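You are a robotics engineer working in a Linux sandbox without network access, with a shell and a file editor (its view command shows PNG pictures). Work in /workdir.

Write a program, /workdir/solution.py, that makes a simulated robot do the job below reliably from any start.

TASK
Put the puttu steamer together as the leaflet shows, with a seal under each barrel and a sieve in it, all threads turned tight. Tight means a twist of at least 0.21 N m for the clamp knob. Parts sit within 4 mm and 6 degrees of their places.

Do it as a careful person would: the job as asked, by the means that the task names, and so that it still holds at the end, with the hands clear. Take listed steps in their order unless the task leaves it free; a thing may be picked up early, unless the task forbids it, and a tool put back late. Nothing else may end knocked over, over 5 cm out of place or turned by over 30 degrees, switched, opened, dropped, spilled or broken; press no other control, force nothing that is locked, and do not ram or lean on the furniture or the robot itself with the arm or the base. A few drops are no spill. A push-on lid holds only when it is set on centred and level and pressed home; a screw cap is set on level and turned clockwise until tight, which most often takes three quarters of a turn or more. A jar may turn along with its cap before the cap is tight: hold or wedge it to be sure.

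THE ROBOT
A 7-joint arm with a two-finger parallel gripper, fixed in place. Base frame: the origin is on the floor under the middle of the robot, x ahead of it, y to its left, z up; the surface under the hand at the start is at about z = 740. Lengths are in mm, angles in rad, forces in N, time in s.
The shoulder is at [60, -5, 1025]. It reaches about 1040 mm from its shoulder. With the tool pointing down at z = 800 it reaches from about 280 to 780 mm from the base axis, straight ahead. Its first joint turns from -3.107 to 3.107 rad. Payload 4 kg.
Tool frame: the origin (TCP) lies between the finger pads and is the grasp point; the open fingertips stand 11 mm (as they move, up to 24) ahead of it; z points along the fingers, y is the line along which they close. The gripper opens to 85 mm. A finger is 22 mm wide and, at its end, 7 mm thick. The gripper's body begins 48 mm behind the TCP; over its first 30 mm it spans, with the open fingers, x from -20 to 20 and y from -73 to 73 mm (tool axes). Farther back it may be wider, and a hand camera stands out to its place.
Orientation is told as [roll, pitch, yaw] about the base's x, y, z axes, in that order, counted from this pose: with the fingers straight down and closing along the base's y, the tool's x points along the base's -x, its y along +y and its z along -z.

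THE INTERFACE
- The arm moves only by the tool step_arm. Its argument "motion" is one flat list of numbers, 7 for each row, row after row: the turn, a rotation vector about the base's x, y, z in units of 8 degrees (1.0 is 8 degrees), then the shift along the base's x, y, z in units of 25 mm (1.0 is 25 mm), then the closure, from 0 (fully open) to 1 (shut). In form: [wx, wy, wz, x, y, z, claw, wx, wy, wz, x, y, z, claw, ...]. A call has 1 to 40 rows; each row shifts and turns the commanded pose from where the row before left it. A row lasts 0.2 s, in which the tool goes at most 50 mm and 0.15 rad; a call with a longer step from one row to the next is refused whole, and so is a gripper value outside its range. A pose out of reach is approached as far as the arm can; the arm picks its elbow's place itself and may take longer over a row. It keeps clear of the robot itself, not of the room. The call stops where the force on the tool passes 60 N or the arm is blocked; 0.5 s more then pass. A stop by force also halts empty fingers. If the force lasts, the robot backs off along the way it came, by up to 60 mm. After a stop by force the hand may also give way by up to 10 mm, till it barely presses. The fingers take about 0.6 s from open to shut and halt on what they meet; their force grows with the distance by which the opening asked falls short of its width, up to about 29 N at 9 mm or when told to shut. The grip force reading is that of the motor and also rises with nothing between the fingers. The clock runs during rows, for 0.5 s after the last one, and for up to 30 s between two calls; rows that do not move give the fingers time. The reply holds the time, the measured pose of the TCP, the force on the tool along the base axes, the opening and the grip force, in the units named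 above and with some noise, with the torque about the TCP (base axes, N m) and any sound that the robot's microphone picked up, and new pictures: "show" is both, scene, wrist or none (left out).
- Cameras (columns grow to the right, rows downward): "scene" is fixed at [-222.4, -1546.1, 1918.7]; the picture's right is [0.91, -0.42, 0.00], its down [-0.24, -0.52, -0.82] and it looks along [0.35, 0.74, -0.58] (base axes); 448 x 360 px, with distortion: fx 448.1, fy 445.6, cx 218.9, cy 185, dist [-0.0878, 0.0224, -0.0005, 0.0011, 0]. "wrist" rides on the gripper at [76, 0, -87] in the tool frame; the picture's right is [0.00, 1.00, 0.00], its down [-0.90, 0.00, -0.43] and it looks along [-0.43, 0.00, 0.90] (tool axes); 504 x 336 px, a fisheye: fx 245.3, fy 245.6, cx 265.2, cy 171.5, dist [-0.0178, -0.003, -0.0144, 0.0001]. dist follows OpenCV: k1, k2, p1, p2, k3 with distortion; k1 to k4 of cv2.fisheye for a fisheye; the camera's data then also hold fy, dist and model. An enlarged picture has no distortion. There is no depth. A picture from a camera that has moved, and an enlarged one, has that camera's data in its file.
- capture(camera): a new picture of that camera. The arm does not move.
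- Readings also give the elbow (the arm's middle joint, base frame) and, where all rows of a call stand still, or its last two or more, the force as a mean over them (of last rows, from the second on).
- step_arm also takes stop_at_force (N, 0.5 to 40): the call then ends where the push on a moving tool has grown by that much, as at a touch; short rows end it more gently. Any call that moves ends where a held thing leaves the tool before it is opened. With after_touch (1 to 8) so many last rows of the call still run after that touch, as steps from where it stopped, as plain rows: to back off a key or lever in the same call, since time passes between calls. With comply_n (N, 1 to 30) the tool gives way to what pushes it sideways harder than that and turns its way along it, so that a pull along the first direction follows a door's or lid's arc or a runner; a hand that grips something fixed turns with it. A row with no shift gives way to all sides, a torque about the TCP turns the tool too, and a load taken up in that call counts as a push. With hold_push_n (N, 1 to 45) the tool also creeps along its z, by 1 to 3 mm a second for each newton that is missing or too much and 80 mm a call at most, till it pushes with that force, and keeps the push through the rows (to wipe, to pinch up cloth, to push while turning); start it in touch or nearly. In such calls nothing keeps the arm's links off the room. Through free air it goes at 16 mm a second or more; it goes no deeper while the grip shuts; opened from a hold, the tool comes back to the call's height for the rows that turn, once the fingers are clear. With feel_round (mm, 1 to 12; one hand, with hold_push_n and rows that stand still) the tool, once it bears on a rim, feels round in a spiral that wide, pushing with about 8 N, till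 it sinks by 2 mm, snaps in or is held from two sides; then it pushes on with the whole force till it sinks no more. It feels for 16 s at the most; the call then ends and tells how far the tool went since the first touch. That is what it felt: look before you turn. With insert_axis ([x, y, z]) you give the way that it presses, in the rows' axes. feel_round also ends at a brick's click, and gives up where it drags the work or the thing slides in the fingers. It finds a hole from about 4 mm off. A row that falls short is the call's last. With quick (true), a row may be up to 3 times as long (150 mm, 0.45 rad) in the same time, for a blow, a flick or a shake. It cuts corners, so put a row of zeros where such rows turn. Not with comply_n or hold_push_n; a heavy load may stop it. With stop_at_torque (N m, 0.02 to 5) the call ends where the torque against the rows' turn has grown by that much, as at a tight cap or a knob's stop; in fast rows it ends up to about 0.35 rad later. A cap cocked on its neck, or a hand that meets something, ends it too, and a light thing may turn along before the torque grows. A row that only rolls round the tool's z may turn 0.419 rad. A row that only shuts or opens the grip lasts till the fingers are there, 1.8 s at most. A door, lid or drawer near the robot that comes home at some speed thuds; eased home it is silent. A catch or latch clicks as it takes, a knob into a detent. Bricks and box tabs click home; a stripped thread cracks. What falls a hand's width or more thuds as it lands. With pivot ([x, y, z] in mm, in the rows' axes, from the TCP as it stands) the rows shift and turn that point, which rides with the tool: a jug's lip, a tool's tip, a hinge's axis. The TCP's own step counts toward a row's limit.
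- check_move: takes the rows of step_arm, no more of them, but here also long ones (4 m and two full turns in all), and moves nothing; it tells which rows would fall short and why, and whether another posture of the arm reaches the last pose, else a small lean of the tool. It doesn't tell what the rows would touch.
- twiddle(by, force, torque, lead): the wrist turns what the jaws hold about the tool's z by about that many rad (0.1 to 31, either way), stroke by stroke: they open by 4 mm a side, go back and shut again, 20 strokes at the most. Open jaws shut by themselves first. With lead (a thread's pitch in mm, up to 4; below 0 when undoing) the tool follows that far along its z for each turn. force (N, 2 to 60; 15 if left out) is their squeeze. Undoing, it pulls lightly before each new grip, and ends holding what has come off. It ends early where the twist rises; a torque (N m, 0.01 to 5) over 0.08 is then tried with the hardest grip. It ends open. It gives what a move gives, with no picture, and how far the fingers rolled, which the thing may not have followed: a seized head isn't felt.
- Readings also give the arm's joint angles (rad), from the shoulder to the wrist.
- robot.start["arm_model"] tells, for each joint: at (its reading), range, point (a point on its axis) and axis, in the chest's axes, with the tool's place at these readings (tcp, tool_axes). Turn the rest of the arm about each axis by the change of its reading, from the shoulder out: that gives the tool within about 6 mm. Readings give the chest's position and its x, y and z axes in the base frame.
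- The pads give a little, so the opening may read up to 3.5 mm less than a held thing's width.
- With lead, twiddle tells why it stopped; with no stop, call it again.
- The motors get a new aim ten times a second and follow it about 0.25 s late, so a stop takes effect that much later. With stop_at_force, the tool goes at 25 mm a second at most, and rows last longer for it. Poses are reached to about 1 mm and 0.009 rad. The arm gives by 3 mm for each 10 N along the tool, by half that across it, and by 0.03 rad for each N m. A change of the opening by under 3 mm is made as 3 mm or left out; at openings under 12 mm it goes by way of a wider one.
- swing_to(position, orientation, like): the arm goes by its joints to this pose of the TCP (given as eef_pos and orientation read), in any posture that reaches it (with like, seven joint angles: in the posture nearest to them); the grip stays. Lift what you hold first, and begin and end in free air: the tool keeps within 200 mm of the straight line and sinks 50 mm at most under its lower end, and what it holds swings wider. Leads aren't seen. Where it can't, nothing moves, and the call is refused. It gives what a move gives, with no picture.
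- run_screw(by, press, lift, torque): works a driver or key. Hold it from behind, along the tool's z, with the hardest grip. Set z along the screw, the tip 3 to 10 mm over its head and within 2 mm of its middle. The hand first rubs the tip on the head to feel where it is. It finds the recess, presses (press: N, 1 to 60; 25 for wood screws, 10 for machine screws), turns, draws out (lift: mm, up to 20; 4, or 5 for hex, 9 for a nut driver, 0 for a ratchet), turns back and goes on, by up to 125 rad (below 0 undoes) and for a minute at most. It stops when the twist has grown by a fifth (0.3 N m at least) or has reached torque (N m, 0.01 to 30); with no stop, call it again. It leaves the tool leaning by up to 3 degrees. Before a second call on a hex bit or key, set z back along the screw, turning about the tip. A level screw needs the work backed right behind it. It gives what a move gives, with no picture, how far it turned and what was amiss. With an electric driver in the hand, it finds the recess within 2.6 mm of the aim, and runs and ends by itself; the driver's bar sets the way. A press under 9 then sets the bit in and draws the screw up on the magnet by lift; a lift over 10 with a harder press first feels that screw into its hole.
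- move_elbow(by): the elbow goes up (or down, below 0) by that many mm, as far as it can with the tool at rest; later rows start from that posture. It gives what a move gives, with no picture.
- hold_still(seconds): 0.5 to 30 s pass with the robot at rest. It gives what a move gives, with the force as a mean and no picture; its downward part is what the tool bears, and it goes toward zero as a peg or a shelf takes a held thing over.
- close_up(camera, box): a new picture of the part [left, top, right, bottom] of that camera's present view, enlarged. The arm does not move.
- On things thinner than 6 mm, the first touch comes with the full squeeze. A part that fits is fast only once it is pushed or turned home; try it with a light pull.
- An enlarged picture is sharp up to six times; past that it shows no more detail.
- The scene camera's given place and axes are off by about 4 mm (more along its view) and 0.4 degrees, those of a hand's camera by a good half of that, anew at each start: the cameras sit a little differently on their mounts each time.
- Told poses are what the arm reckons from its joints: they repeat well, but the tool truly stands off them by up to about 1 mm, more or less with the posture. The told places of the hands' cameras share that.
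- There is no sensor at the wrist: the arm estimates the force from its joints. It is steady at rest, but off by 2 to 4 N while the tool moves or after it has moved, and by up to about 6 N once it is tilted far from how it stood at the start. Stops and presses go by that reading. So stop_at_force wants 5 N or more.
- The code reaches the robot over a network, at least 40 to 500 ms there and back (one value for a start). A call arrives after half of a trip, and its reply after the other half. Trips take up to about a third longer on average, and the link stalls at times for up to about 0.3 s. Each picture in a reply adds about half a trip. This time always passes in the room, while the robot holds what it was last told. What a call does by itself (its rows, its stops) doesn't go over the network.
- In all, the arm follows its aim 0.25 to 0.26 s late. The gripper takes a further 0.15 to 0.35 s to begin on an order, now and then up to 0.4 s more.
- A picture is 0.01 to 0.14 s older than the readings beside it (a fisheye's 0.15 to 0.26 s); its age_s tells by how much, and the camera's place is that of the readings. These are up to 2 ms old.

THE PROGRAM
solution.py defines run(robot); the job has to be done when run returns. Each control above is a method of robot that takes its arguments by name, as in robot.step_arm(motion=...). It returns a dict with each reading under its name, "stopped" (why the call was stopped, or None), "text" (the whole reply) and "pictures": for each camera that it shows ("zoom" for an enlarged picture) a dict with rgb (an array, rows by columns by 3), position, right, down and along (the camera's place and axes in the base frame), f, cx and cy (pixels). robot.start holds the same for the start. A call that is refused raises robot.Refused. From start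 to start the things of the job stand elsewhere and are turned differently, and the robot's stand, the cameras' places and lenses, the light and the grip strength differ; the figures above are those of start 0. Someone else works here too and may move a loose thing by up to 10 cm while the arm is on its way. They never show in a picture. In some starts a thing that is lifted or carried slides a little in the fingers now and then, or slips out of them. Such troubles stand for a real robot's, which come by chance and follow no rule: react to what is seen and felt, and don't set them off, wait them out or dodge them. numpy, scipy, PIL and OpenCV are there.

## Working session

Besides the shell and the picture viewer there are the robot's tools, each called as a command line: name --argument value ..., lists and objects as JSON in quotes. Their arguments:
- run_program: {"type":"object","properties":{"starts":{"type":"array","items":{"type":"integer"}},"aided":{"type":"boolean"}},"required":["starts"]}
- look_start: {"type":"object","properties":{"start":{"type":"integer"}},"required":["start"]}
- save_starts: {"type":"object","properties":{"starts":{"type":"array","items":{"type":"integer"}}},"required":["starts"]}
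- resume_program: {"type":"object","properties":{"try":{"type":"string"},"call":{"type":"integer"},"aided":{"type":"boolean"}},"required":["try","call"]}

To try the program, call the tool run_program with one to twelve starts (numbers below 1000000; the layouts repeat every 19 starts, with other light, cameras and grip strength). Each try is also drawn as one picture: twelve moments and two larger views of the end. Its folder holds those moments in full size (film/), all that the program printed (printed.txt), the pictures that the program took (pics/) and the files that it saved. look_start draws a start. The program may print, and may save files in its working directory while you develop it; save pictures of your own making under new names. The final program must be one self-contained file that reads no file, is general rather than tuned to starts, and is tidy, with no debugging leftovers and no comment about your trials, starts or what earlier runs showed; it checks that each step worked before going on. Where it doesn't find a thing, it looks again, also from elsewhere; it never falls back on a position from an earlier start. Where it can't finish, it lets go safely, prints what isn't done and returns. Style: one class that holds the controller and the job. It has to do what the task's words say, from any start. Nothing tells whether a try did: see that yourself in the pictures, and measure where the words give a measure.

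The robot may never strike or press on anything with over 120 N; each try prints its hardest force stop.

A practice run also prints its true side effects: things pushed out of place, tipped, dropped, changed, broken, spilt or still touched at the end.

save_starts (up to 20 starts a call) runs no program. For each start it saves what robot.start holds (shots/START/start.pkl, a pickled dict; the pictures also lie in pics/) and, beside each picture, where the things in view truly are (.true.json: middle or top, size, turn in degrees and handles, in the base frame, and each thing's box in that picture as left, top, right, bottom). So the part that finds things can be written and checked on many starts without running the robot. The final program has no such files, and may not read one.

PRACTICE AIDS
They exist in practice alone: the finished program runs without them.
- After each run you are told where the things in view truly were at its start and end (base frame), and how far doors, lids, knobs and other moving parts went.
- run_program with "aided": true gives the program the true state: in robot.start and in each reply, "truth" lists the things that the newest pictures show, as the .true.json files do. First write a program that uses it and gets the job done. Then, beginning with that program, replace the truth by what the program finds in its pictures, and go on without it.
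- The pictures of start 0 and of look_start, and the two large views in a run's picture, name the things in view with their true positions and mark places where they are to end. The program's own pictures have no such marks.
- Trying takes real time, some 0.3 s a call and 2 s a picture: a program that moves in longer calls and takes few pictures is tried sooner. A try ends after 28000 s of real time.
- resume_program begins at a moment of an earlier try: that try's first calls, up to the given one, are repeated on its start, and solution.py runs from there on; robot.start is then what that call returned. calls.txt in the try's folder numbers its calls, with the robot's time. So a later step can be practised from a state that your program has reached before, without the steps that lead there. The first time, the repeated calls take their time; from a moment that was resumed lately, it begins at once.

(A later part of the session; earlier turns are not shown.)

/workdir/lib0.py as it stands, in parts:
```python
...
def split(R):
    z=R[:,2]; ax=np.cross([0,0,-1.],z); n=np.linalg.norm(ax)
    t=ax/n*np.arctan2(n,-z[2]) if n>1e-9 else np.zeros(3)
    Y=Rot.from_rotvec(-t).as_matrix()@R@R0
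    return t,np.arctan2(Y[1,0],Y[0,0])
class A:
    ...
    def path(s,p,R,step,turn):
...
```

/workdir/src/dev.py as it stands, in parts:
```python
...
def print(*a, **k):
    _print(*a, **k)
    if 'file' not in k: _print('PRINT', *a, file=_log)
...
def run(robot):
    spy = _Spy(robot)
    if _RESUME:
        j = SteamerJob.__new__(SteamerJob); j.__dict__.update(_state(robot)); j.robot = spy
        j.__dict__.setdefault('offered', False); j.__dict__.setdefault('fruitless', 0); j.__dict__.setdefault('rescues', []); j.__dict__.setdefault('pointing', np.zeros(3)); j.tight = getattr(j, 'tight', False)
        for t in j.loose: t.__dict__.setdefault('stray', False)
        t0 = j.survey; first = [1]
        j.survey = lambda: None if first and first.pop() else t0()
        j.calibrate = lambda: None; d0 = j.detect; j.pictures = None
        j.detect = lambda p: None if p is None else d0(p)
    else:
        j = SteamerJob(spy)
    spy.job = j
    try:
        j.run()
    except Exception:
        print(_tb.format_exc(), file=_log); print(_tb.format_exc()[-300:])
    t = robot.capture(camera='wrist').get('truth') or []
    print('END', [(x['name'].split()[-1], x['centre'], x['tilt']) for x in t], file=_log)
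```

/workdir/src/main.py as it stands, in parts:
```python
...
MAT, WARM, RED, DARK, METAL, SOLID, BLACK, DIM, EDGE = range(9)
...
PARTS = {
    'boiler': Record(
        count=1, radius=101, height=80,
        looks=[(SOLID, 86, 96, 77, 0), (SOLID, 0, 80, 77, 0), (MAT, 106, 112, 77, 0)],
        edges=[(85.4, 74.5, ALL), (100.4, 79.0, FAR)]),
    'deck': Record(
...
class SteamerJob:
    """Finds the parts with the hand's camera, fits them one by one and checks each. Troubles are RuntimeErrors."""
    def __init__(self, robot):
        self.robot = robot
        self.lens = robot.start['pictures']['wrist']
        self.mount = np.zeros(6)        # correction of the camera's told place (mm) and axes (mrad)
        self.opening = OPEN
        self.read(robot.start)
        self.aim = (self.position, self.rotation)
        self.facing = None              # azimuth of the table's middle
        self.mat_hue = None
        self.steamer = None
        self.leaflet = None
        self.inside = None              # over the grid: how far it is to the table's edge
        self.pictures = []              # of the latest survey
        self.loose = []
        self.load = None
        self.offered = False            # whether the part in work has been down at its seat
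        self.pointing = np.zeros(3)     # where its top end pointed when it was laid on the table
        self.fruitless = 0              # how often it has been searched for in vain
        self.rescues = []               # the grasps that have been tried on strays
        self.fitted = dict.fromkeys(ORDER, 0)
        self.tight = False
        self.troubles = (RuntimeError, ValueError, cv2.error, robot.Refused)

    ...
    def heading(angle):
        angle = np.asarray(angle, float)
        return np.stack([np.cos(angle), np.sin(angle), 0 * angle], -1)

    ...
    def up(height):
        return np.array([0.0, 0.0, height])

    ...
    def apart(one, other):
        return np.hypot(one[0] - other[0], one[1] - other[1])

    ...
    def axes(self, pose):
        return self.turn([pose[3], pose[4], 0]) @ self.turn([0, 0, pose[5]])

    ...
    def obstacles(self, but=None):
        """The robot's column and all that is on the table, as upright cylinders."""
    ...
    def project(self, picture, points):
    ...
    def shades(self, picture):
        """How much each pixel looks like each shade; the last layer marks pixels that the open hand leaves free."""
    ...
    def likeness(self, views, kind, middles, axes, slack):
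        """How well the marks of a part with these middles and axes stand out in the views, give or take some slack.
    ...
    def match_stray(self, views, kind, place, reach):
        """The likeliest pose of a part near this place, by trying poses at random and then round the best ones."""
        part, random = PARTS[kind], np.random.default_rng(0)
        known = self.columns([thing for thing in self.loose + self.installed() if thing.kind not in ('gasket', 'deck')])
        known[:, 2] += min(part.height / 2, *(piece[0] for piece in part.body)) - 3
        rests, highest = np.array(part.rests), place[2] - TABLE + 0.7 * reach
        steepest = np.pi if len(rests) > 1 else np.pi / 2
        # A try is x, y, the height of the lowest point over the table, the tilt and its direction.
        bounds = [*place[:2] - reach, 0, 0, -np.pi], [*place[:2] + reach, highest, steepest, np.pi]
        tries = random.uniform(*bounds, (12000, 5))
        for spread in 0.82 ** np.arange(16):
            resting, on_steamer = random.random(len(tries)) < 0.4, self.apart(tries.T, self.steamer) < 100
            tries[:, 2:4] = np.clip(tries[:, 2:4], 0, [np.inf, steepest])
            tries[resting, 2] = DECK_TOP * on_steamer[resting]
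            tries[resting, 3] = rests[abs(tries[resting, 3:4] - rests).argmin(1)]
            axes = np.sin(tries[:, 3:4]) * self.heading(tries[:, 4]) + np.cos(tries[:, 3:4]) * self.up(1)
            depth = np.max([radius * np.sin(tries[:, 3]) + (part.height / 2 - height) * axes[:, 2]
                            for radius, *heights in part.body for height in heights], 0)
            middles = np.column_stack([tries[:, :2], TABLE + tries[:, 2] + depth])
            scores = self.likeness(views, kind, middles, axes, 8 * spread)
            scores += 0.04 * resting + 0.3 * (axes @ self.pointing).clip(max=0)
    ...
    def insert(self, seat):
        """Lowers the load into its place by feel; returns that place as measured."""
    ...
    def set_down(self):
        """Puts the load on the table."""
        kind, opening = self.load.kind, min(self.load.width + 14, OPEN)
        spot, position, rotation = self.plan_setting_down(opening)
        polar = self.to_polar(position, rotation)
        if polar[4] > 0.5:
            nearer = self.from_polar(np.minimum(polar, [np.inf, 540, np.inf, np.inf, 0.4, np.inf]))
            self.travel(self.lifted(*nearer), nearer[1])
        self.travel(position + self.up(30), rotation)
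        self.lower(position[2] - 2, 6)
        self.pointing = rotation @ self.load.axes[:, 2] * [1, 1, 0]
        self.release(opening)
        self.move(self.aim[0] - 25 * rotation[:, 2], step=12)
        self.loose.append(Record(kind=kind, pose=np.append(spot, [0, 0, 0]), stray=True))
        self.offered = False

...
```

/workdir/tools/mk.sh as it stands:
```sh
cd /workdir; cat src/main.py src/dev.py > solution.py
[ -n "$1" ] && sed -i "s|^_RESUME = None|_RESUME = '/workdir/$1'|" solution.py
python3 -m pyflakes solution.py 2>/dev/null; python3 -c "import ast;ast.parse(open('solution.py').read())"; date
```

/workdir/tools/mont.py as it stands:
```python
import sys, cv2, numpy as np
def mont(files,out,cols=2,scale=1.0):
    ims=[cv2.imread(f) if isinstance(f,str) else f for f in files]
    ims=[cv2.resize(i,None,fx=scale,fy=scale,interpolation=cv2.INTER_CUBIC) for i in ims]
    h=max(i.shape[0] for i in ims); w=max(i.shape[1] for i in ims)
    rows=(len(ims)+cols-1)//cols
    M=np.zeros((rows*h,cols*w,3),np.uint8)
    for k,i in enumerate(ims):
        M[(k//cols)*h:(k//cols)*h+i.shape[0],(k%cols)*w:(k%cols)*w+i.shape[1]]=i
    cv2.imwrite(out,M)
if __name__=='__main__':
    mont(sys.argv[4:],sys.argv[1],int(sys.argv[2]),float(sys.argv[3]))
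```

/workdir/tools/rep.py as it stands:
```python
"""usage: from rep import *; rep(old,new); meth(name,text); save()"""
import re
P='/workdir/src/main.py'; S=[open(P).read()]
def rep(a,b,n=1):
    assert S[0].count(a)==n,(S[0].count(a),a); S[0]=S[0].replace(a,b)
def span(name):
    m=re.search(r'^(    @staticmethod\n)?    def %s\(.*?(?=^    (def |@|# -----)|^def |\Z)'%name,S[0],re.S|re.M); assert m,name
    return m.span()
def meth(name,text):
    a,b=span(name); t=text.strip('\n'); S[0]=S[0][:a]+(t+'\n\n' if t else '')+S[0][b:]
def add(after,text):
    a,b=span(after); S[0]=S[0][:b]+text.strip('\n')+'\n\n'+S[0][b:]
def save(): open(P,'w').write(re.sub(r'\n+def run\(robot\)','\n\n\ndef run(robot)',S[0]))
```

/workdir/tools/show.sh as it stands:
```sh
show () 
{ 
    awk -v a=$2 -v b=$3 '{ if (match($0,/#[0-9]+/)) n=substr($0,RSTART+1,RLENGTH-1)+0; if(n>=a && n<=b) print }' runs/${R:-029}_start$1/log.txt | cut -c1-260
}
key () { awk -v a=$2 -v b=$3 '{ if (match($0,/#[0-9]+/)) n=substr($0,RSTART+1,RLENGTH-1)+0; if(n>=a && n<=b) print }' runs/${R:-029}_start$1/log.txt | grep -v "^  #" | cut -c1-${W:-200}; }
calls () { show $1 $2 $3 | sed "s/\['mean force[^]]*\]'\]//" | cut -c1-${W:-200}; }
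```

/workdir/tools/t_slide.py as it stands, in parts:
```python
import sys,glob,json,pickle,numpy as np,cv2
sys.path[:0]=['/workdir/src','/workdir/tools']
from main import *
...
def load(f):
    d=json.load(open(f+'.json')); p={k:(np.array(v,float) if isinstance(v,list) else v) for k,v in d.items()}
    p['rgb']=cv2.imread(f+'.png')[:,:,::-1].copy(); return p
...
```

```bash
cd /workdir; grep -H "^DRAW" runs/046_*/log.txt | cut -c6-160; . tools/show.sh; R=046; W=260; n=$(grep "DROP ('lid'" runs/046_start38/log.txt | head -1 | grep -o '#[0-9]*' | tr -d '#'); echo $n; key 38 $n $((n+260)) | grep -v "^ELBOW\|^FIT.*locate_deck"
```

```text
046_start33/log.txt:DRAW gasket #87 [ -1.1 -17.8  -0.4] [0.9, -0.4, -2.0] None
046_start33/log.txt:DRAW barrel #652 [0. 0. 0.] [-0.4, -0.5, -2.8] None
046_start33/log.txt:DRAW barrel #763 [0. 0. 0.] [0.5, -1.6, -4.3] None
046_start34/log.txt:DRAW gasket #97 [-40.6 -16.2   0.4] [1.0, 0.1, -1.6] None
046_start34/log.txt:DRAW barrel #647 [0. 0. 0.] [2.6, -0.5, -1.8] None
046_start34/log.txt:DRAW sieve #815 [0. 0. 0.] [1.4, 0.2, 0.2] None
046_start35/log.txt:DRAW gasket #109 [  7.7 -11.7  -0.4] [1.0, 2.4, 0.6] None
046_start35/log.txt:DRAW deck #249 [16.  39.2 -0.5] [0.0, -0.8, -4.0] None
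046_start35/log.txt:DRAW barrel #750 [0. 0. 0.] [0.0, 0.1, -2.5] None
046_start35/log.txt:DRAW barrel #855 [0. 0. 0.] [2.1, 1.5, -4.7] None
046_start35/log.txt:DRAW barrel #913 [0. 0. 0.] [0.1, 2.7, -2.8] None
046_start36/log.txt:DRAW deck #154 [20.  41.8 -0.6] [0.8, -1.7, -4.8] None
046_start36/log.txt:DRAW weight #436 [0. 0. 0.] [1.5, 1.7, -2.3] None
046_start36/log.txt:DRAW barrel #689 [0. 0. 0.] [0.0, 0.5, -1.8] None
046_start37/log.txt:DRAW deck #106 [ 8.9 40.8 -0.4] [1.3, -1.0, -3.2] None
046_start37/log.txt:DRAW sieve #587 [0. 0. 0.] [-0.2, 0.3, 1.4] None
046_start38/log.txt:DRAW gasket #97 [  1.8 -42.6  -0.1] [-0.7, -0.9, 0.9] None
046_start38/log.txt:DRAW weight #492 [ 1.3 20.6  1.4] [1.8, -1.1, -1.1] None
046_start38/log.txt:DRAW weight #544 [0. 0. 0.] [0.2, 0.8, -1.3] None
046_start38/log.txt:DRAW barrel #739 [0. 0. 0.] [0.1, -0.5, -3.3] None
046_start38/log.txt:DRAW lid #950 [-1.5 -1.9 -0.3] [-0.6, -0.9, -2.5] None
862
DROP ('lid', 0) #862 11 of 27 [ 318.4 -201.2  933.7]
PRINT (forced) the lid left the fingers
DETECT #880 t1945.8 (None, array([ 448.91, -119.17,  740.  ,    0.  ,    0.  ,    3.13]), ['lid'], [('lid', 409, -569), ('lid', 579, -631)])
DETECT #892 t1965.8 (None, array([ 448.91, -119.17,  740.  ,    0.  ,    0.  ,    3.13]), ['lid'], [('lid', 409, -569), ('lid', 579, -631)])
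SUSPECTS #892 t1965.8 [array([ 368.75, -266.25,  740.  ])]
MATCH_STRAY #900 t1989.6 ('lid', 4, 'score 1.26', array([ 366.95, -267.43,  755.51]), 180, [([366.0, -268.0, 756.0], 180)])
PLAN_GRASP #906 t2003.2 ('lid', 667, array([3.14, 0.  ]), 0)
FIT 081_pick_lid #909 share 0.71 at [ 405.43 -570.35  740.  ] d [-3.32 -1.6   0.  ] [0. 0. 0.] err [-0.57 -0.35 -0.5 ]
PLAN_PLACING #913 t2018.1 [ 3.14 -0.  ]
FIT 082_sight_seat_barrel #915 share 0.92 at [ 421.2  -165.26  836.6 ] d [ 1.08 -1.3   0.  ] [0. 0. 0.] err [-0.8   0.74  0.1 ]
FIT 083_measure_load_lid #916 share 0.66 at [ 375.52 -143.79  996.38] d [-0.16 -0.4   2.88] [0. 0. 0.] err [-0.48  0.21 -0.12]
INSERT #919 t2034.2 ('lid', np.float64(219.8), array([0.56, 0.04]))
FIT 084_sits_lid #924 share 0.74 at [ 421.97 -164.96  959.7 ] d [0.77 0.3  0.  ] [0. 0. 0.] err [-0.03  0.04  0.2 ]
INSTALL #924 t2041.7 ('lid',)
PLAN_GRASP #924 t2041.7 ('lid', 817, array([3.14, 0.4 ]), 0)
FIT 085_pick_lid #927 share 0.74 at [ 577.87 -632.24  740.  ] d [-0.88 -0.99  0.  ] [0. 0. 0.] err [-0.13 -0.24 -0.5 ]
PLAN_PLACING #931 t2056.7 [3.14 0.4 ]
FIT 086_sight_seat_barrel #934 share 0.84 at [ 502.79 -119.02  836.6 ] d [ 2.11 -0.33  0.  ] [0. 0. 0.] err [-0.21  0.98  0.1 ]
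FIT 087_measure_load_lid #935 share 0.70 at [ 444.68 -104.15 1011.81] d [ 0.08 -0.19  2.31] [0. 0. 0.] err [-0.32 -0.15 -0.69]
INSERT #938 t2075.4 ('lid', np.float64(219.1), array([ 0.78, -0.75]))
FIT 088_sits_lid #943 share 0.73 at [ 502.29 -119.08  959.7 ] d [-0.49 -0.06  0.  ] [0. 0. 0.] err [-0.71 -0.08  0.2 ]
INSTALL #943 t2083.5 ('lid',)
PLAN_RESCUE #943 t2083.5 ('lid', array([ -0.73, 408.93, 773.53,   1.9 ,  -0.5 ,   0.  ]), (59, 75))
HELD #949 lid [0.76 0.55 0.06] tilt 180
HELD #950 lid [ 0.52  0.05 -0.16] tilt 180
DRAW lid #950 [-1.5 -1.9 -0.3] [-0.6, -0.9, -2.5] None
HELD #951 lid [ 0.31  0.77 -0.73] tilt 180
NEWPLACE #952 barrel lid [ 399. -433.  803.] 129
HELD #952 lid [ 0.1  -0.   -0.51] tilt 129
HELD #953 lid [ 0.91  0.14 -0.53] tilt 88
HELD #954 lid [ 0.2   0.26 -0.56] tilt 88
NEWPLACE #955 barrel lid [ 444. -497.  756.] 145
SET_DOWN #956 t2118.8 [ -0.91 529.93 784.4    3.14   1.1   -0.01]
PRINT the lid had to be set upright
DETECT #977 t2159.1 (None, array([ 447.33, -118.07,  740.  ,    0.  ,    0.  ,    3.13]), ['lid'], [])
DETECT #991 t2182.5 (None, array([ 447.33, -118.07,  740.  ,    0.  ,    0.  ,    3.13]), ['lid'], [])
SUSPECTS #991 t2182.5 [array([ 451.25, -506.25,  740.  ])]
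MATCH_STRAY #999 t2211.7 ('lid', 4, 'score 0.92', array([ 448.1 , -503.28,  764.97]), 21, [([444.0, -497.0, 756.0], 144)])
PLAN_RESCUE #1005 t2225.4 ('lid', array([ -0.92, 638.73, 791.2 ,   2.85,  -0.  ,   0.  ]), (16, 32))
PRINT the fingers missed the lid
NEWPLACE #1015 barrel lid [ 188. -874.   16.] 144
DETECT #1036 t2285.3 (None, array([ 449.97, -118.84,  740.  ,    0.  ,    0.  ,    3.14]), ['lid'], [])
DETECT #1048 t2305.3 (None, array([ 449.97, -118.84,  740.  ,    0.  ,    0.  ,    3.14]), ['lid'], [])
SUSPECTS #1048 t2305.3 []
MATCH_STRAY #1060 t2334.5 ('lid', 4, 'score 0.55', array([ 447.09, -233.98,  787.87]), 54, [])
MATCH_STRAY #1072 t2363.2 ('lid', 4, 'score 0.69', array([ 451.11, -235.5 ,  786.81]), 73, [])
PRINT no lid is to be seen
DETECT #1102 t2416.8 (None, array([ 449.96, -118.84,  740.  ,    0.  ,    0.  ,    3.14]), ['lid'], [])
DETECT #1114 t2436.6 (None, array([ 449.96, -118.84,  740.  ,    0.  ,    0.  ,    3.14]), ['lid'], [])
SUSPECTS #1114 t2436.6 []
```

```bash
cd /workdir; ls tools; ls runs/0[34]*/stray_*.pkl | wc -l; cp src/main.py src/main_v9.py; cat > /tmp/e.py <<'EOF'
import sys
sys.path.insert(0,'/workdir/tools')
from rep import *
rep("""        steepest = np.pi if len(rests) > 1 else np.pi / 2
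        # A try is x, y, the height of the lowest point over the table, the tilt and its direction.
""","""        steepest, props = np.pi if len(rests) > 1 else np.pi / 2, self.obstacles()
        # A try is x, y, the height of the lowest point over the table, the tilt and its direction.
        # Where there is nothing to lean on, the part can only be at rest.
""")
rep("""            resting, on_steamer = random.random(len(tries)) < 0.4, self.apart(tries.T, self.steamer) < 100
""","""            room = np.min([self.apart(tries.T, prop) - prop[2] for prop in props], 0)
            resting = (random.random(len(tries)) < 0.4) | (room > max(part.radius, part.height / 2) + 10)
            on_steamer = self.apart(tries.T, self.steamer) < 100
""")
save()
EOF
python3 /tmp/e.py
cat > tools/t_stray3.py <<'EOF'
import sys,glob,pickle,importlib,numpy as np
sys.path[:0]=['/workdir/src','/workdir/tools']
np.set_printoptions(precision=0,suppress=True,linewidth=200)
class Refused(Exception): pass
N={'nozzle seal':'seal','boiler gasket':'gasket','barrel sieve':'sieve','clamp knob':'knob','puttu barrel':'barrel','nozzle deck':'deck','vent weight':'weight','barrel lid':'lid'}
mods=[importlib.import_module(m) for m in sys.argv[1].split(',')]
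tot=np.zeros((len(mods),3),int)
for f in sorted(sum((glob.glob(p) for p in sys.argv[2:]),[])):
    try: d=pickle.load(open(f,'rb'))
    except Exception as e: continue
    kind=f[:-4].split('_')[-1]; st=d['state']
    known=[t.pose[:2] for t in st['loose']]
    tr=[t for t in d['views'][0][3] if N.get(t['name'])==kind and np.hypot(*(np.array(t['centre'][:2])-d['target'][:2]))<d['reach'] and (t['centre'][2]<815 or t['tilt']>12) and not any(np.hypot(*(k-t['centre'][:2]))<10 for k in known)]
    if not tr: continue
    out=[];bad=False
    for i,m in enumerate(mods):
        j=m.SteamerJob.__new__(m.SteamerJob); j.__dict__.update(st); j.__dict__.setdefault('pointing',np.zeros(3))
        views=[(v[2],j.shades(v[2])) for v in d['views']]
        p,s=j.match_stray(views,kind,d['target'],d['reach'])
        mid=p[:3]+j.axes(p)[:,2]*m.PARTS[kind].height/2; tilt=np.degrees(np.hypot(*p[3:5]))
        t=min(tr,key=lambda t:np.linalg.norm(t['centre']-mid)); e=np.linalg.norm(t['centre']-mid); te=abs(tilt-t['tilt'])
        if kind in('seal','gasket'): te=min(te,abs(180-tilt-t['tilt']))
        ok=e<(18 if kind=='deck' else 7) and te<15; found=s>m.PARTS[kind].match
        tot[i,0 if ok and found else 1 if found else 2]+=1; bad|=not(ok and found)
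        out.append(f'e{e:.0f} tilt {tilt:.0f} s{s:.2f}')
    if bad: print(f[5:],t['centre'],t['tilt'],out,flush=True)
print('ok / wrong / unseen',tot.tolist())
EOF
time python3 tools/t_stray3.py main_v9,main 'runs/03[6-9]*/stray_*.pkl' 'runs/04*/stray_*.pkl'
```

```text
__pycache__
ba.py
cal1.py
det0.py
det1.py
geo.py
last.sh
m1.py
m2.py
m3.py
mk.sh
mont.py
rep.py
show.sh
t_102.py
t_b.py
t_bar.py
t_bar2.py
t_cal2.py
t_chart.py
t_det.py
t_det2.py
t_false.py
t_load.py
t_load2.py
t_loc.py
t_mem.py
t_plan.py
t_slide.py
t_stem.py
t_stray.py
t_sus.py
t_sv.py
t_thr.py
t_tw.py
670
036_start1/stray_768_barrel.pkl [537.0, 226.0, 808.0] 0 ['e1 tilt 0 s0.21', 'e1 tilt 0 s0.21']
036_start11/stray_746_barrel.pkl [684.0, 448.0, 808.0] 0 ['e169 tilt 90 s0.27', 'e169 tilt 90 s0.27']
036_start14/stray_1026_barrel.pkl [532.0, 303.0, 808.0] 0 ['e1 tilt 0 s0.30', 'e1 tilt 0 s0.30']
036_start14/stray_1114_barrel.pkl [532.0, 303.0, 808.0] 0 ['e1 tilt 0 s0.31', 'e1 tilt 0 s0.31']
036_start14/stray_1212_barrel.pkl [532.0, 303.0, 808.0] 0 ['e2 tilt 0 s0.30', 'e1 tilt 0 s0.30']
036_start14/stray_1308_barrel.pkl [532.0, 303.0, 808.0] 0 ['e2 tilt 0 s0.32', 'e2 tilt 0 s0.32']
036_start14/stray_1402_barrel.pkl [532.0, 303.0, 808.0] 0 ['e1 tilt 0 s0.29', 'e1 tilt 0 s0.29']
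036_start14/stray_1494_barrel.pkl [532.0, 303.0, 808.0] 0 ['e2 tilt 0 s0.28', 'e3 tilt 0 s0.28']
036_start14/stray_519_barrel.pkl [653.0, 177.0, 766.0] 90 ['e33 tilt 116 s0.13', 'e33 tilt 116 s0.13']
036_start14/stray_559_barrel.pkl [532.0, 303.0, 808.0] 0 ['e2 tilt 0 s0.28', 'e2 tilt 0 s0.28']
036_start14/stray_664_barrel.pkl [785.0, 274.0, 808.0] 0 ['e3 tilt 0 s0.19', 'e3 tilt 0 s0.19']
036_start14/stray_676_barrel.pkl [532.0, 303.0, 808.0] 0 ['e1 tilt 0 s0.31', 'e1 tilt 0 s0.31']
036_start14/stray_766_barrel.pkl [532.0, 303.0, 808.0] 0 ['e2 tilt 0 s0.23', 'e2 tilt 0 s0.23']
036_start14/stray_858_barrel.pkl [532.0, 303.0, 808.0] 0 ['e1 tilt 0 s0.31', 'e1 tilt 0 s0.31']
036_start14/stray_942_barrel.pkl [532.0, 303.0, 808.0] 0 ['e1 tilt 0 s0.30', 'e1 tilt 0 s0.30']
036_start4/stray_558_barrel.pkl [513.0, 373.0, 808.0] 0 ['e1 tilt 0 s0.31', 'e1 tilt 0 s0.31']
036_start4/stray_664_barrel.pkl [726.0, 310.0, 808.0] 0 ['e1 tilt 0 s0.39', 'e1 tilt 0 s0.39']
036_start7/stray_790_barrel.pkl [536.0, 226.0, 808.0] 0 ['e1 tilt 0 s0.23', 'e1 tilt 0 s0.23']
036_start7/stray_810_barrel.pkl [536.0, 226.0, 808.0] 0 ['e1 tilt 0 s0.25', 'e1 tilt 0 s0.25']
037_start15/stray_317_weight.pkl [401.0, -416.0, 839.0] 90 ['e2 tilt 90 s0.70', 'e2 tilt 90 s0.70']
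037_start15/stray_367_weight.pkl [401.0, -416.0, 839.0] 90 ['e3 tilt 89 s0.73', 'e2 tilt 87 s0.73']
037_start15/stray_415_weight.pkl [401.0, -416.0, 839.0] 90 ['e3 tilt 89 s0.74', 'e1 tilt 90 s0.73']
037_start15/stray_457_weight.pkl [401.0, -416.0, 839.0] 90 ['e3 tilt 86 s0.71', 'e2 tilt 88 s0.71']
037_start15/stray_505_weight.pkl [401.0, -416.0, 839.0] 90 ['e2 tilt 89 s0.73', 'e3 tilt 89 s0.74']
037_start15/stray_559_weight.pkl [401.0, -416.0, 839.0] 90 ['e3 tilt 86 s0.73', 'e2 tilt 95 s0.73']
037_start15/stray_615_weight.pkl [401.0, -416.0, 839.0] 90 ['e3 tilt 91 s0.74', 'e3 tilt 90 s0.74']
037_start15/stray_671_weight.pkl [401.0, -416.0, 839.0] 90 ['e1 tilt 90 s0.71', 'e1 tilt 90 s0.71']
037_start15/stray_727_weight.pkl [401.0, -416.0, 839.0] 90 ['e3 tilt 88 s0.72', 'e2 tilt 87 s0.72']
046_start38/stray_999_lid.pkl [444.0, -497.0, 756.0] 144 ['e12 tilt 21 s0.92', 'e6 tilt 180 s0.77']
ok / wrong / unseen [[168, 1, 28], [168, 0, 29]]
real	8m57.494s
user	8m39.610s
sys	0m6.430s
```

```bash
cd /workdir; cat > tools/t_lid.py <<'EOF'
import sys,glob,pickle,importlib,numpy as np,cv2
sys.path[:0]=['/workdir/src','/workdir/tools']
from main import *
from mont import mont
np.set_printoptions(precision=2,suppress=True,linewidth=200)
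d=pickle.load(open('runs/046_start38/stray_999_lid.pkl','rb'))
j=SteamerJob.__new__(SteamerJob); j.__dict__.update(d['state']); print(j.pointing,d['target'],d['reach'])
views=[(v[2],j.shades(v[2])) for v in d['views']]
c=np.array([444,-497,756.])
for tilt in (0,21,144,180):
    T=np.array([(c[0]+x,c[1]+y,c[2]+z,a) for x in range(-8,9,2) for y in range(-8,9,2) for z in (-2,0,2) for a in np.arange(0,6.28,.2)])
    t=np.radians(tilt); ax=np.sin(t)*j.heading(T[:,3])+np.cos(t)*j.up(1)
    s=j.likeness(views,'lid',T[:,:3],ax,0.4); k=s.argmax(); print(tilt,T[k],ax[k],s[k])
ims=[]
for p,sh in views:
    u,v=j.project(p,c).round().astype(int); 
    ims.append(cv2.resize(p['rgb'][max(v-50,0):v+50,u-50:u+50,::-1],(360,360),interpolation=cv2.INTER_CUBIC))
for L in (SOLID,DARK):
  for p,sh in views:
    u,v=j.project(p,c).round().astype(int); 
    ims.append(cv2.cvtColor(cv2.resize((255*sh[L][max(v-50,0):v+50,u-50:u+50]).astype(np.uint8),(360,360)),cv2.COLOR_GRAY2BGR))
mont(ims,'v/m.png',4)
EOF
python3 tools/t_lid.py
```

```text
[ 0.62 -0.78  0.  ] [ 451.25 -506.25  740.  ] 54.5
0 [ 448. -501.  758.    0.] [0. 0. 1.] 0.4497065246105194
21 [ 446.  -501.   758.     4.8] [ 0.03 -0.36  0.93] 0.6705170124769211
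144 [ 442.  -499.   756.     2.4] [-0.43  0.4  -0.81] 1.0868374506632488
180 [ 446. -503.  754.    0.] [ 0.  0. -1.] 0.7616991798082987
```

View /workdir/v/m.png

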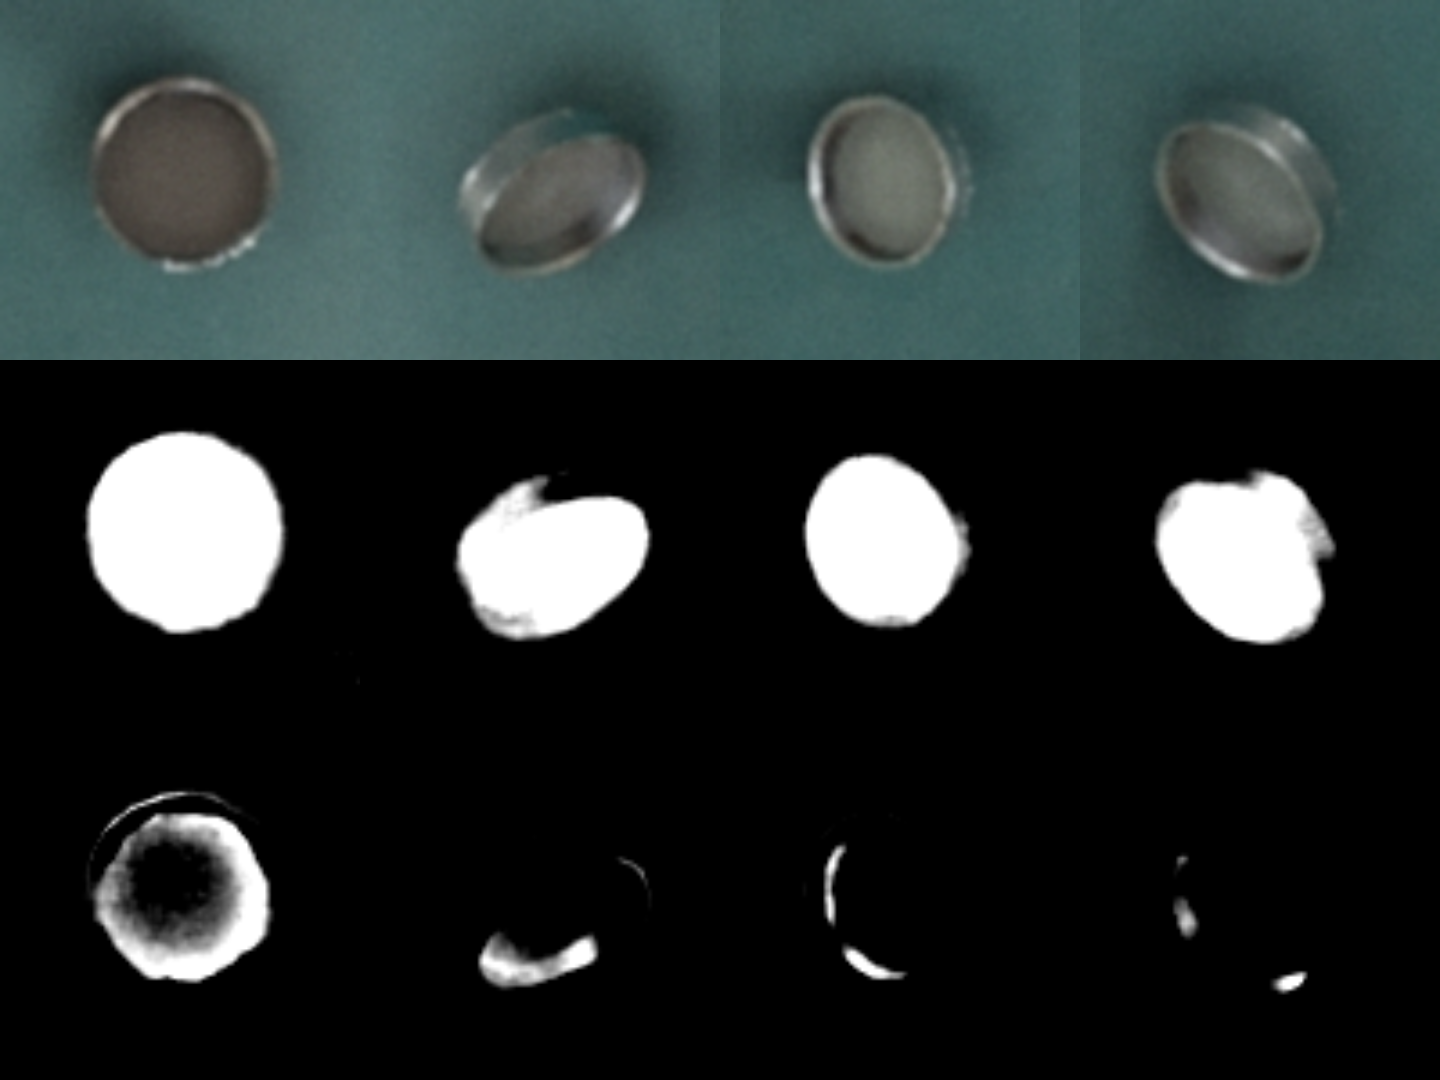

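```bash
cd /workdir; cat > /tmp/e.py <<'EOF'
import sys
sys.path.insert(0,'/workdir/tools')
from rep import *
rep("""        self.pointing = rotation @ self.load.axes[:, 2] * [1, 1, 0]
""","""        if kind in ('knob', 'weight', 'barrel'):
            self.pointing = rotation @ self.load.axes[:, 2] * [1, 1, 0]
""")
rep("# where its top end pointed when it was laid on the table","# where its top end pointed when it was laid on its side")
save()
EOF
python3 /tmp/e.py; cat > tools/t_lid2.py <<'EOF'
import sys,glob,pickle,numpy as np
sys.path[:0]=['/workdir/src','/workdir/tools']
from main import *
np.set_printoptions(precision=2,suppress=True,linewidth=200)
class Refused(Exception): pass
orig=np.random.default_rng
for f in sorted(glob.glob('runs/0[34]*/stray_*lid.pkl')):
    d=pickle.load(open(f,'rb'))
    tr=[(t['centre'],t['tilt']) for t in d['views'][0][3] if t['name']=='barrel lid' and np.hypot(*(np.array(t['centre'][:2])-d['target'][:2]))<d['reach'] and (t['centre'][2]<900 or t['tilt']>5)]
    j=SteamerJob.__new__(SteamerJob); j.__dict__.update(d['state']); j.pointing=np.zeros(3)
    views=[(v[2],j.shades(v[2])) for v in d['views']]; out=[]
    for seed in range(5 if tr and tr[0][1]>5 else 1):
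        np.random.default_rng=lambda s,seed=seed: orig(seed)
        p,s=j.match_stray(views,'lid',d['target'],d['reach']); out.append((round(np.degrees(np.hypot(*p[3:5]))),round(float(s),2)))
    print(f[5:],tr,out,flush=True)
EOF
python3 tools/t_lid2.py
```

```text
036_start11/stray_1094_lid.pkl [([410.0, -338.0, 756.0], 0)] [(0, 1.99)]
036_start11/stray_1160_lid.pkl [([380.0, -424.0, 756.0], 0)] [(0, 2.02)]
036_start7/stray_1049_lid.pkl [([310.0, -432.0, 756.0], 0)] [(0, 1.97)]
037_start17/stray_449_lid.pkl [([311.0, -413.0, 756.0], 0)] [(0, 1.89)]
037_start17/stray_511_lid.pkl [([297.0, -604.0, 756.0], 0)] [(0, 1.9)]
037_start3/stray_702_lid.pkl [([-54.0, -573.0, 756.0], 0)] [(0, 2.02)]
037_start4/stray_834_lid.pkl [([401.0, -406.0, 756.0], 0)] [(0, 2.0)]
037_start8/stray_659_lid.pkl [([394.0, -386.0, 756.0], 0)] [(0, 1.99)]
039_start19/stray_764_lid.pkl [([361.0, -526.0, 756.0], 0)] [(0, 2.02)]
039_start21/stray_807_lid.pkl [([185.0, -872.0, 756.0], 0)] [(0, 1.9)]
039_start22/stray_849_lid.pkl [([100.0, -471.0, 756.0], 0)] [(0, 1.9)]
043_start102/stray_863_lid.pkl [([316.0, -717.0, 756.0], 0)] [(0, 2.02)]
046_start38/stray_1060_lid.pkl [] [(54, 0.55)]
046_start38/stray_1072_lid.pkl [] [(74, 0.71)]
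046_start38/stray_1126_lid.pkl [] [(57, 0.57)]
046_start38/stray_1142_lid.pkl [] [(73, 0.74)]
046_start38/stray_1206_lid.pkl [] [(56, 0.57)]
046_start38/stray_1222_lid.pkl [] [(75, 0.72)]
046_start38/stray_1268_lid.pkl [] [(55, 0.57)]
046_start38/stray_1276_lid.pkl [] [(76, 0.72)]
046_start38/stray_1329_lid.pkl [] [(58, 0.54)]
046_start38/stray_1337_lid.pkl [] [(74, 0.75)]
046_start38/stray_1400_lid.pkl [] [(56, 0.57)]
046_start38/stray_1412_lid.pkl [] [(75, 0.75)]
046_start38/stray_1465_lid.pkl [] [(55, 0.57)]
046_start38/stray_1473_lid.pkl [] [(73, 0.72)]
046_start38/stray_1539_lid.pkl [] [(57, 0.56)]
046_start38/stray_1547_lid.pkl [] [(73, 0.72)]
046_start38/stray_900_lid.pkl [([366.0, -268.0, 756.0], 180)] [(180, 1.26), (180, 1.26), (180, 1.26), (180, 1.26), (180, 1.26)]
046_start38/stray_999_lid.pkl [([444.0, -497.0, 756.0], 144)] [(144, 1.11), (144, 1.11), (144, 1.11), (144, 1.11), (144, 1.11)]
```

```bash
cd /workdir; sed -i "s/j.__dict__.update(_state(robot)); j.robot = spy/j.__dict__.update(_state(robot)); j.robot = spy; j.troubles = (RuntimeError, robot.Refused)/" src/dev.py; ls runs/046_start38/state9*; sed -n '941,945p' runs/046_start38/calls.txt; bash tools/mk.sh 'runs/046_start38/state*.pkl'
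```

```text
runs/046_start38/state924.pkl
runs/046_start38/state943.pkl
941 2080.3 s step_arm
942 2083.5 s step_arm
943 2083.7 s close_up
944 2085.4 s step_arm
945 2090.8 s step_arm
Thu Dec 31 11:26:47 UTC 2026
```

resume_program --try "runs/046_start38" --call 943 --aided true

```text
start 38: the program ran to its end; ended at 2534 s after 202 calls; force stops 0; side effects: none; picture: runs/047_start38/film.png
truly, at the start (base frame, mm): boiler gasket middle [477.0, -374.0, 744.0], turned -85.0 degrees; nozzle deck middle [493.0, 147.0, 755.0], turned -92.0 degrees; vent weight middle [398.0, 292.0, 756.0], turned 91.0 degrees; nozzle seal middle [254.0, 10.0, 744.0], turned 114.0 degrees; puttu barrel middle [646.0, 410.0, 808.0], turned -137.0 degrees; barrel sieve middle [276.0, -597.0, 792.0], turned -146.0 degrees; barrel lid middle [406.0, -570.0, 756.0], turned 168.0 degrees; nozzle seal middle [503.0, 334.0, 744.0], turned 52.0 degrees; puttu barrel middle [354.0, 355.0, 808.0], turned 47.0 degrees; barrel sieve middle [664.0, -484.0, 792.0], turned -1.0 degrees; barrel lid middle [251.0, -240.0, 756.0], turned 65.0 degrees; nozzle seal middle [288.0, 151.0, 744.0], turned 31.0 degrees; puttu barrel middle [614.0, 314.0, 808.0], turned -88.0 degrees; barrel sieve middle [350.0, -718.0, 792.0], turned -7.0 degrees; barrel lid middle [578.0, -632.0, 756.0], turned -31.0 degrees; clamp knob middle [614.0, -100.0, 751.0], turned 140.0 degrees
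truly, at the end (base frame, mm): boiler gasket middle [450.0, -119.0, 819.0], turned -29.0 degrees; nozzle deck middle [457.0, -108.0, 839.0], turned 150.0 degrees; vent weight middle [450.0, -120.0, 852.0], turned 145.0 degrees; nozzle seal middle [423.0, -167.0, 832.0], turned 41.0 degrees; puttu barrel middle [503.0, -120.0, 904.0], turned 173.0 degrees; barrel lid middle [422.0, -165.0, 975.0], turned -158.0 degrees; nozzle seal middle [423.0, -73.0, 832.0], turned 5.0 degrees; puttu barrel middle [422.0, -166.0, 904.0], turned -28.0 degrees; barrel lid middle [422.0, -72.0, 975.0], turned -15.0 degrees; nozzle seal middle [504.0, -119.0, 832.0], turned -14.0 degrees; puttu barrel middle [422.0, -72.0, 904.0], turned 106.0 degrees; barrel lid middle [503.0, -119.0, 975.0], turned 4.0 degrees; clamp knob middle [506.0, -21.0, 840.0], turned 15.0 degrees; clamp knob middle [506.0, -219.0, 840.0], turned -117.0 degrees; clamp knob middle [335.0, -120.0, 840.0], turned -9.0 degrees; puttu boiler middle [437.0, -120.0, 792.0], turned -90.0 degrees
the lid had to be set upright
the lid had to be set upright
the lid had to be set upright
the steamer is put together
```

```bash
cd /workdir; . tools/show.sh; R=047; W=200; key 38 0 400 | grep -v "^ELBOW\|^FIT\|^DETECT"; grep "^DRAW\|NEWPLACE.*lid" runs/046_start38/log.txt | tail -4; grep -n "FIT.*locate_deck" runs/046_start38/log.txt | awk '{print $3,$7,$8,$9,$10}' | tail -12 | tr '\n' ';'
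```

```text
resume (np.float64(0.30099999999996874), '/workdir/runs/046_start38/state943.pkl')
PLAN_RESCUE #0 t0 ('lid', array([ -0.73, 408.93, 773.53,   1.9 ,  -0.5 ,   0.  ]), (59, 75))
HELD #6 lid [ 0.99  0.69 -0.43] tilt 179
HELD #7 lid [ 0.57  0.31 -0.42] tilt 179
HELD #8 lid [ 0.74 -0.   -0.06] tilt 179
HELD #9 lid [ 0.32 -0.27 -0.06] tilt 128
HELD #10 lid [ 0.32  0.37 -0.55] tilt 88
HELD #11 lid [-0.01 -0.45 -0.67] tilt 88
SET_DOWN #13 t2118.5 [ -0.91 529.75 784.8    3.14   1.1   -0.01]
PRINT the lid had to be set upright
SUSPECTS #48 t2182.2 [array([ 448.75, -503.75,  740.  ])]
MATCH_STRAY #56 t2211.5 ('lid', 4, 'score 1.10', array([ 443.22, -496.25,  757.23]), 144, [([443.0, -494.0, 756.0], 144)])
PLAN_RESCUE #62 t2225.1 ('lid', array([ -0.91, 624.84, 773.18,   2.74,   0.6 ,  -0.  ]), (59, 75))
HELD #68 lid [-2.51  1.11 -0.21] tilt 144
HELD #69 lid [-2.38  0.54  0.61] tilt 144
HELD #70 lid [-2.27  0.21  0.55] tilt 93
HELD #71 lid [-2.09  0.35 -0.63] tilt 93
NEWPLACE #72 barrel lid [ 418. -368.  756.] 144
SET_DOWN #73 t2259.2 [ -0.92 469.2  803.39   0.92  -0.3    0.  ]
PRINT the lid had to be set upright
SUSPECTS #110 t2324.2 [array([ 428.75, -368.75,  740.  ])]
MATCH_STRAY #122 t2356.8 ('lid', 4, 'score 1.06', array([ 416.99, -367.99,  757.23]), 144, [([418.0, -368.0, 756.0], 144)])
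PLAN_RESCUE #130 t2372.5 ('lid', array([ -0.8 , 511.92, 773.81,   0.94,  -0.5 ,   0.  ]), (59, 75))
HELD #136 lid [ 0.65 -0.25  1.39] tilt 144
HELD #137 lid [-0.03 -0.22  1.2 ] tilt 144
HELD #138 lid [-1.01  0.25  1.09] tilt 92
HELD #139 lid [-0.72  0.35  1.57] tilt 47
HELD #140 lid [-0.12 -0.15  1.33] tilt 46
NEWPLACE #141 barrel lid [ 406. -455.  756.] 0
SET_DOWN #142 t2410.3 [ -0.93 550.39 778.5    3.14   1.2    0.  ]
PRINT the lid had to be set upright
SUSPECTS #163 t2450.8 [array([ 406.25, -453.75,  740.  ])]
MATCH_STRAY #171 t2473.5 ('lid', 4, 'score 1.92', array([ 405.39, -454.34,  755.5 ]), 0, [([406.0, -455.0, 756.0], 0)])
PLAN_GRASP #179 t2489.6 ('lid', 571, array([3.14, 0.  ]), 0)
PLAN_PLACING #186 t2504.5 [3.14 0.  ]
INSERT #192 t2520.6 ('lid', np.float64(219.4), array([0.01, 0.44]))
INSTALL #197 t2528.0 ('lid',)
PRINT the steamer is put together
END [('gasket', [450.0, -119.0, 819.0], 0), ('deck', [457.0, -108.0, 839.0], 0), ('weight', [450.0, -120.0, 852.0], 0), ('seal', [423.0, -167.0, 832.0], 0), ('barrel', [503.0, -120.0, 904.0], 0), ('si
DRAW lid #950 [-1.5 -1.9 -0.3] [-0.6, -0.9, -2.5] None
NEWPLACE #952 barrel lid [ 399. -433.  803.] 129
NEWPLACE #955 barrel lid [ 444. -497.  756.] 145
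NEWPLACE #1015 barrel lid [ 188. -874.   16.] 144
#906 [ 447.33 -118.07 824.09];#1005 [ 449.97 -118.84 823.46];#1078 [ 449.96 -118.84 824.53];#1150 [ 449.57 -119.79 823.24];#1151 [ 449.8 -119.11 823.67];#1228 [ 450.79 -117.74 824.62];#1282 [ 451.23 -117.83 823.26];#1343 [ 451.1 -117.24 824.58];#1418 [ 451.25 -116.13 824.58];#1479 [ 451.53 -114.86 824.72];#1480 [ 451.45 -114.85 824.51];#1549 [ 452.17 -114.34 824.67];
```

```bash
cd /workdir; . tools/show.sh; R=046; W=230; n=$(grep "DROP ('seal'" runs/046_start33/log.txt | head -1 | grep -o '#[0-9]*' | tr -d '#'); key 33 $n $((n+230)) | grep -v "^ELBOW\|^FIT\|^DETECT\|^PLAN_GRASP\|^PLAN_PLAC" | head -32; echo; key 35 40 175 | grep -v "^ELBOW\|^DETECT\|^PLAN_GRASP\|^PLAN_PLAC\|calibrate\|^HELD" | head -30; echo; key 36 60 90 | grep -v "^ELBOW\|^DETECT" | head -12
```

```text
DROP ('seal', 0) #353 10 of 25 [399.8  12.6 894.5]
PRINT (forced) the seal left the fingers
SUSPECTS #377 t827.6 [array([408.75,  31.25, 740.  ])]
MATCH_STRAY #389 t854.4 ('seal', 4, 'score 0.74', array([402.04,   9.67, 744.5 ]), 0, [([402.0, 9.0, 744.0], 0)])
INSERT #410 t889.7 ('seal', np.float64(111.1), array([-0.79, -0.26]))
INSTALL #414 t898.5 ('seal',)
INSERT #427 t920.1 ('seal', np.float64(110.7), array([-0.52, -0.19]))
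INSTALL #431 t929.3 ('seal',)
NEWPLACE #435 nozzle seal [351. 351. 744.] 0
PRINT the fingers missed the seal
SUSPECTS #463 t984.2 [array([343.75, 371.25, 740.  ])]
MATCH_STRAY #479 t1018.0 ('seal', 4, 'score 0.74', array([351.56, 351.13, 744.5 ]), 0, [([351.0, 351.0, 744.0], 0)])
PRINT the fingers met something on their way to the seal
SUSPECTS #509 t1072.4 [array([343.75, 371.25, 740.  ])]
MATCH_STRAY #523 t1103.6 ('seal', 4, 'score 0.74', array([352.15, 350.97, 744.5 ]), 0, [([351.0, 351.0, 744.0], 0)])
INSERT #544 t1142.8 ('seal', np.float64(111.2), array([-0.48,  0.06]))
INSTALL #548 t1151.8 ('seal',)
INSERT #561 t1178.9 ('barrel', np.float64(96.2), array([ 0.06, -0.59]))
INSTALL #566 t1186.2 ('barrel',)
NEWPLACE #578 puttu barrel [429.  89. 768.] 91
DROP ('barrel', 1) #578 25 of 37 [544.4   6.9 996.2]
PRINT (forced) the barrel left the fingers

CALIBRATE #50 t93.3 [-0.85  1.17  2.08  4.32  1.65  2.44]
FIT 008_measure_boiler_boiler #58 share 0.77 at [ 449.62 -120.12  740.  ] d [-1.63 -1.37  0.  ] [0.   0.   0.77] 
FIT 009_pick_gasket #61 share 0.42 at [ 510.49 -373.81  740.  ] d [-0.76 -0.06  0.  ] [0. 0. 0.] err [1.49 1.19 0.5 ]
NEWPLACE #62 boiler gasket [ 553. -327.  745.] 0
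NEWPLACE #63 boiler gasket [ 574. -303.  744.] 0
PRINT the fingers missed the gasket
SUSPECTS #86 t160.2 [array([ 663.75, -286.25,  740.  ]), array([ 646.25, -356.25,  740.  ]), array([ 483.75, -308.75,  740.  ]), array([ 516.25, -371.25,  740.  ]), array([ 596.25, -213.75,  740.  ])]
MATCH_STRAY #98 t190.4 ('gasket', 4, 'score 0.67', array([ 575.02, -303.67,  744.5 ]), 0, [([574.0, -303.0, 744.0], 0)])
PLAN_RESCUE #98 t190.4 ('gasket', array([ -0.68, 581.9 , 765.74,   3.04,  -0.  ,   0.  ]), (9, 25))
DRAW gasket #109 [  7.7 -11.7  -0.4] [1.0, 2.4, 0.6] None
SET_DOWN #114 t230.1 [ -0.76 567.7  789.4    2.51  -0.    -0.  ]
PRINT the gasket had to be set upright
SUSPECTS #139 t272.6 [array([ 653.75, -378.75,  740.  ]), array([ 476.25, -353.75,  740.  ]), array([ 488.75, -423.75,  740.  ]), array([ 526.25, -293.75,  740.  ]), array([ 623.75, -443.75,  740.  ])]
MATCH_STRAY #147 t298.8 ('gasket', 4, 'score 0.68', array([ 564.47, -377.28,  744.5 ]), 0, [([563.0, -377.0, 744.0], 0)])
FIT 010_measure_boiler_boiler #149 share 0.81 at [ 449.52 -120.2   740.  ] d [-1.73 -1.45  0.  ] [ 0.    0.   -1.54] 
FIT 011_pick_gasket #152 share 0.39 at [ 564.37 -375.83  740.  ] d [-0.1   1.46  0.  ] [0. 0. 0.] err [1.37 1.17 0.5 ]
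PRINT the gasket is not where it was
SUSPECTS #169 t342.7 [array([ 653.75, -366.25,  740.  ]), array([ 473.75, -363.75,  740.  ]), array([ 631.25, -433.75,  740.  ]), array([ 513.75, -301.25,  740.  ]), array([ 498.75, -438.75,  740.  ])]

PRINT the fingers missed the deck
SUSPECTS #79 t165.5 [array([668.75,  53.75, 740.  ]), array([696.25, -11.25, 740.  ]), array([598.75,  48.75, 740.  ]), array([708.75, 111.25, 740.  ]), array([738.75,  46.25, 740.  ])]
```

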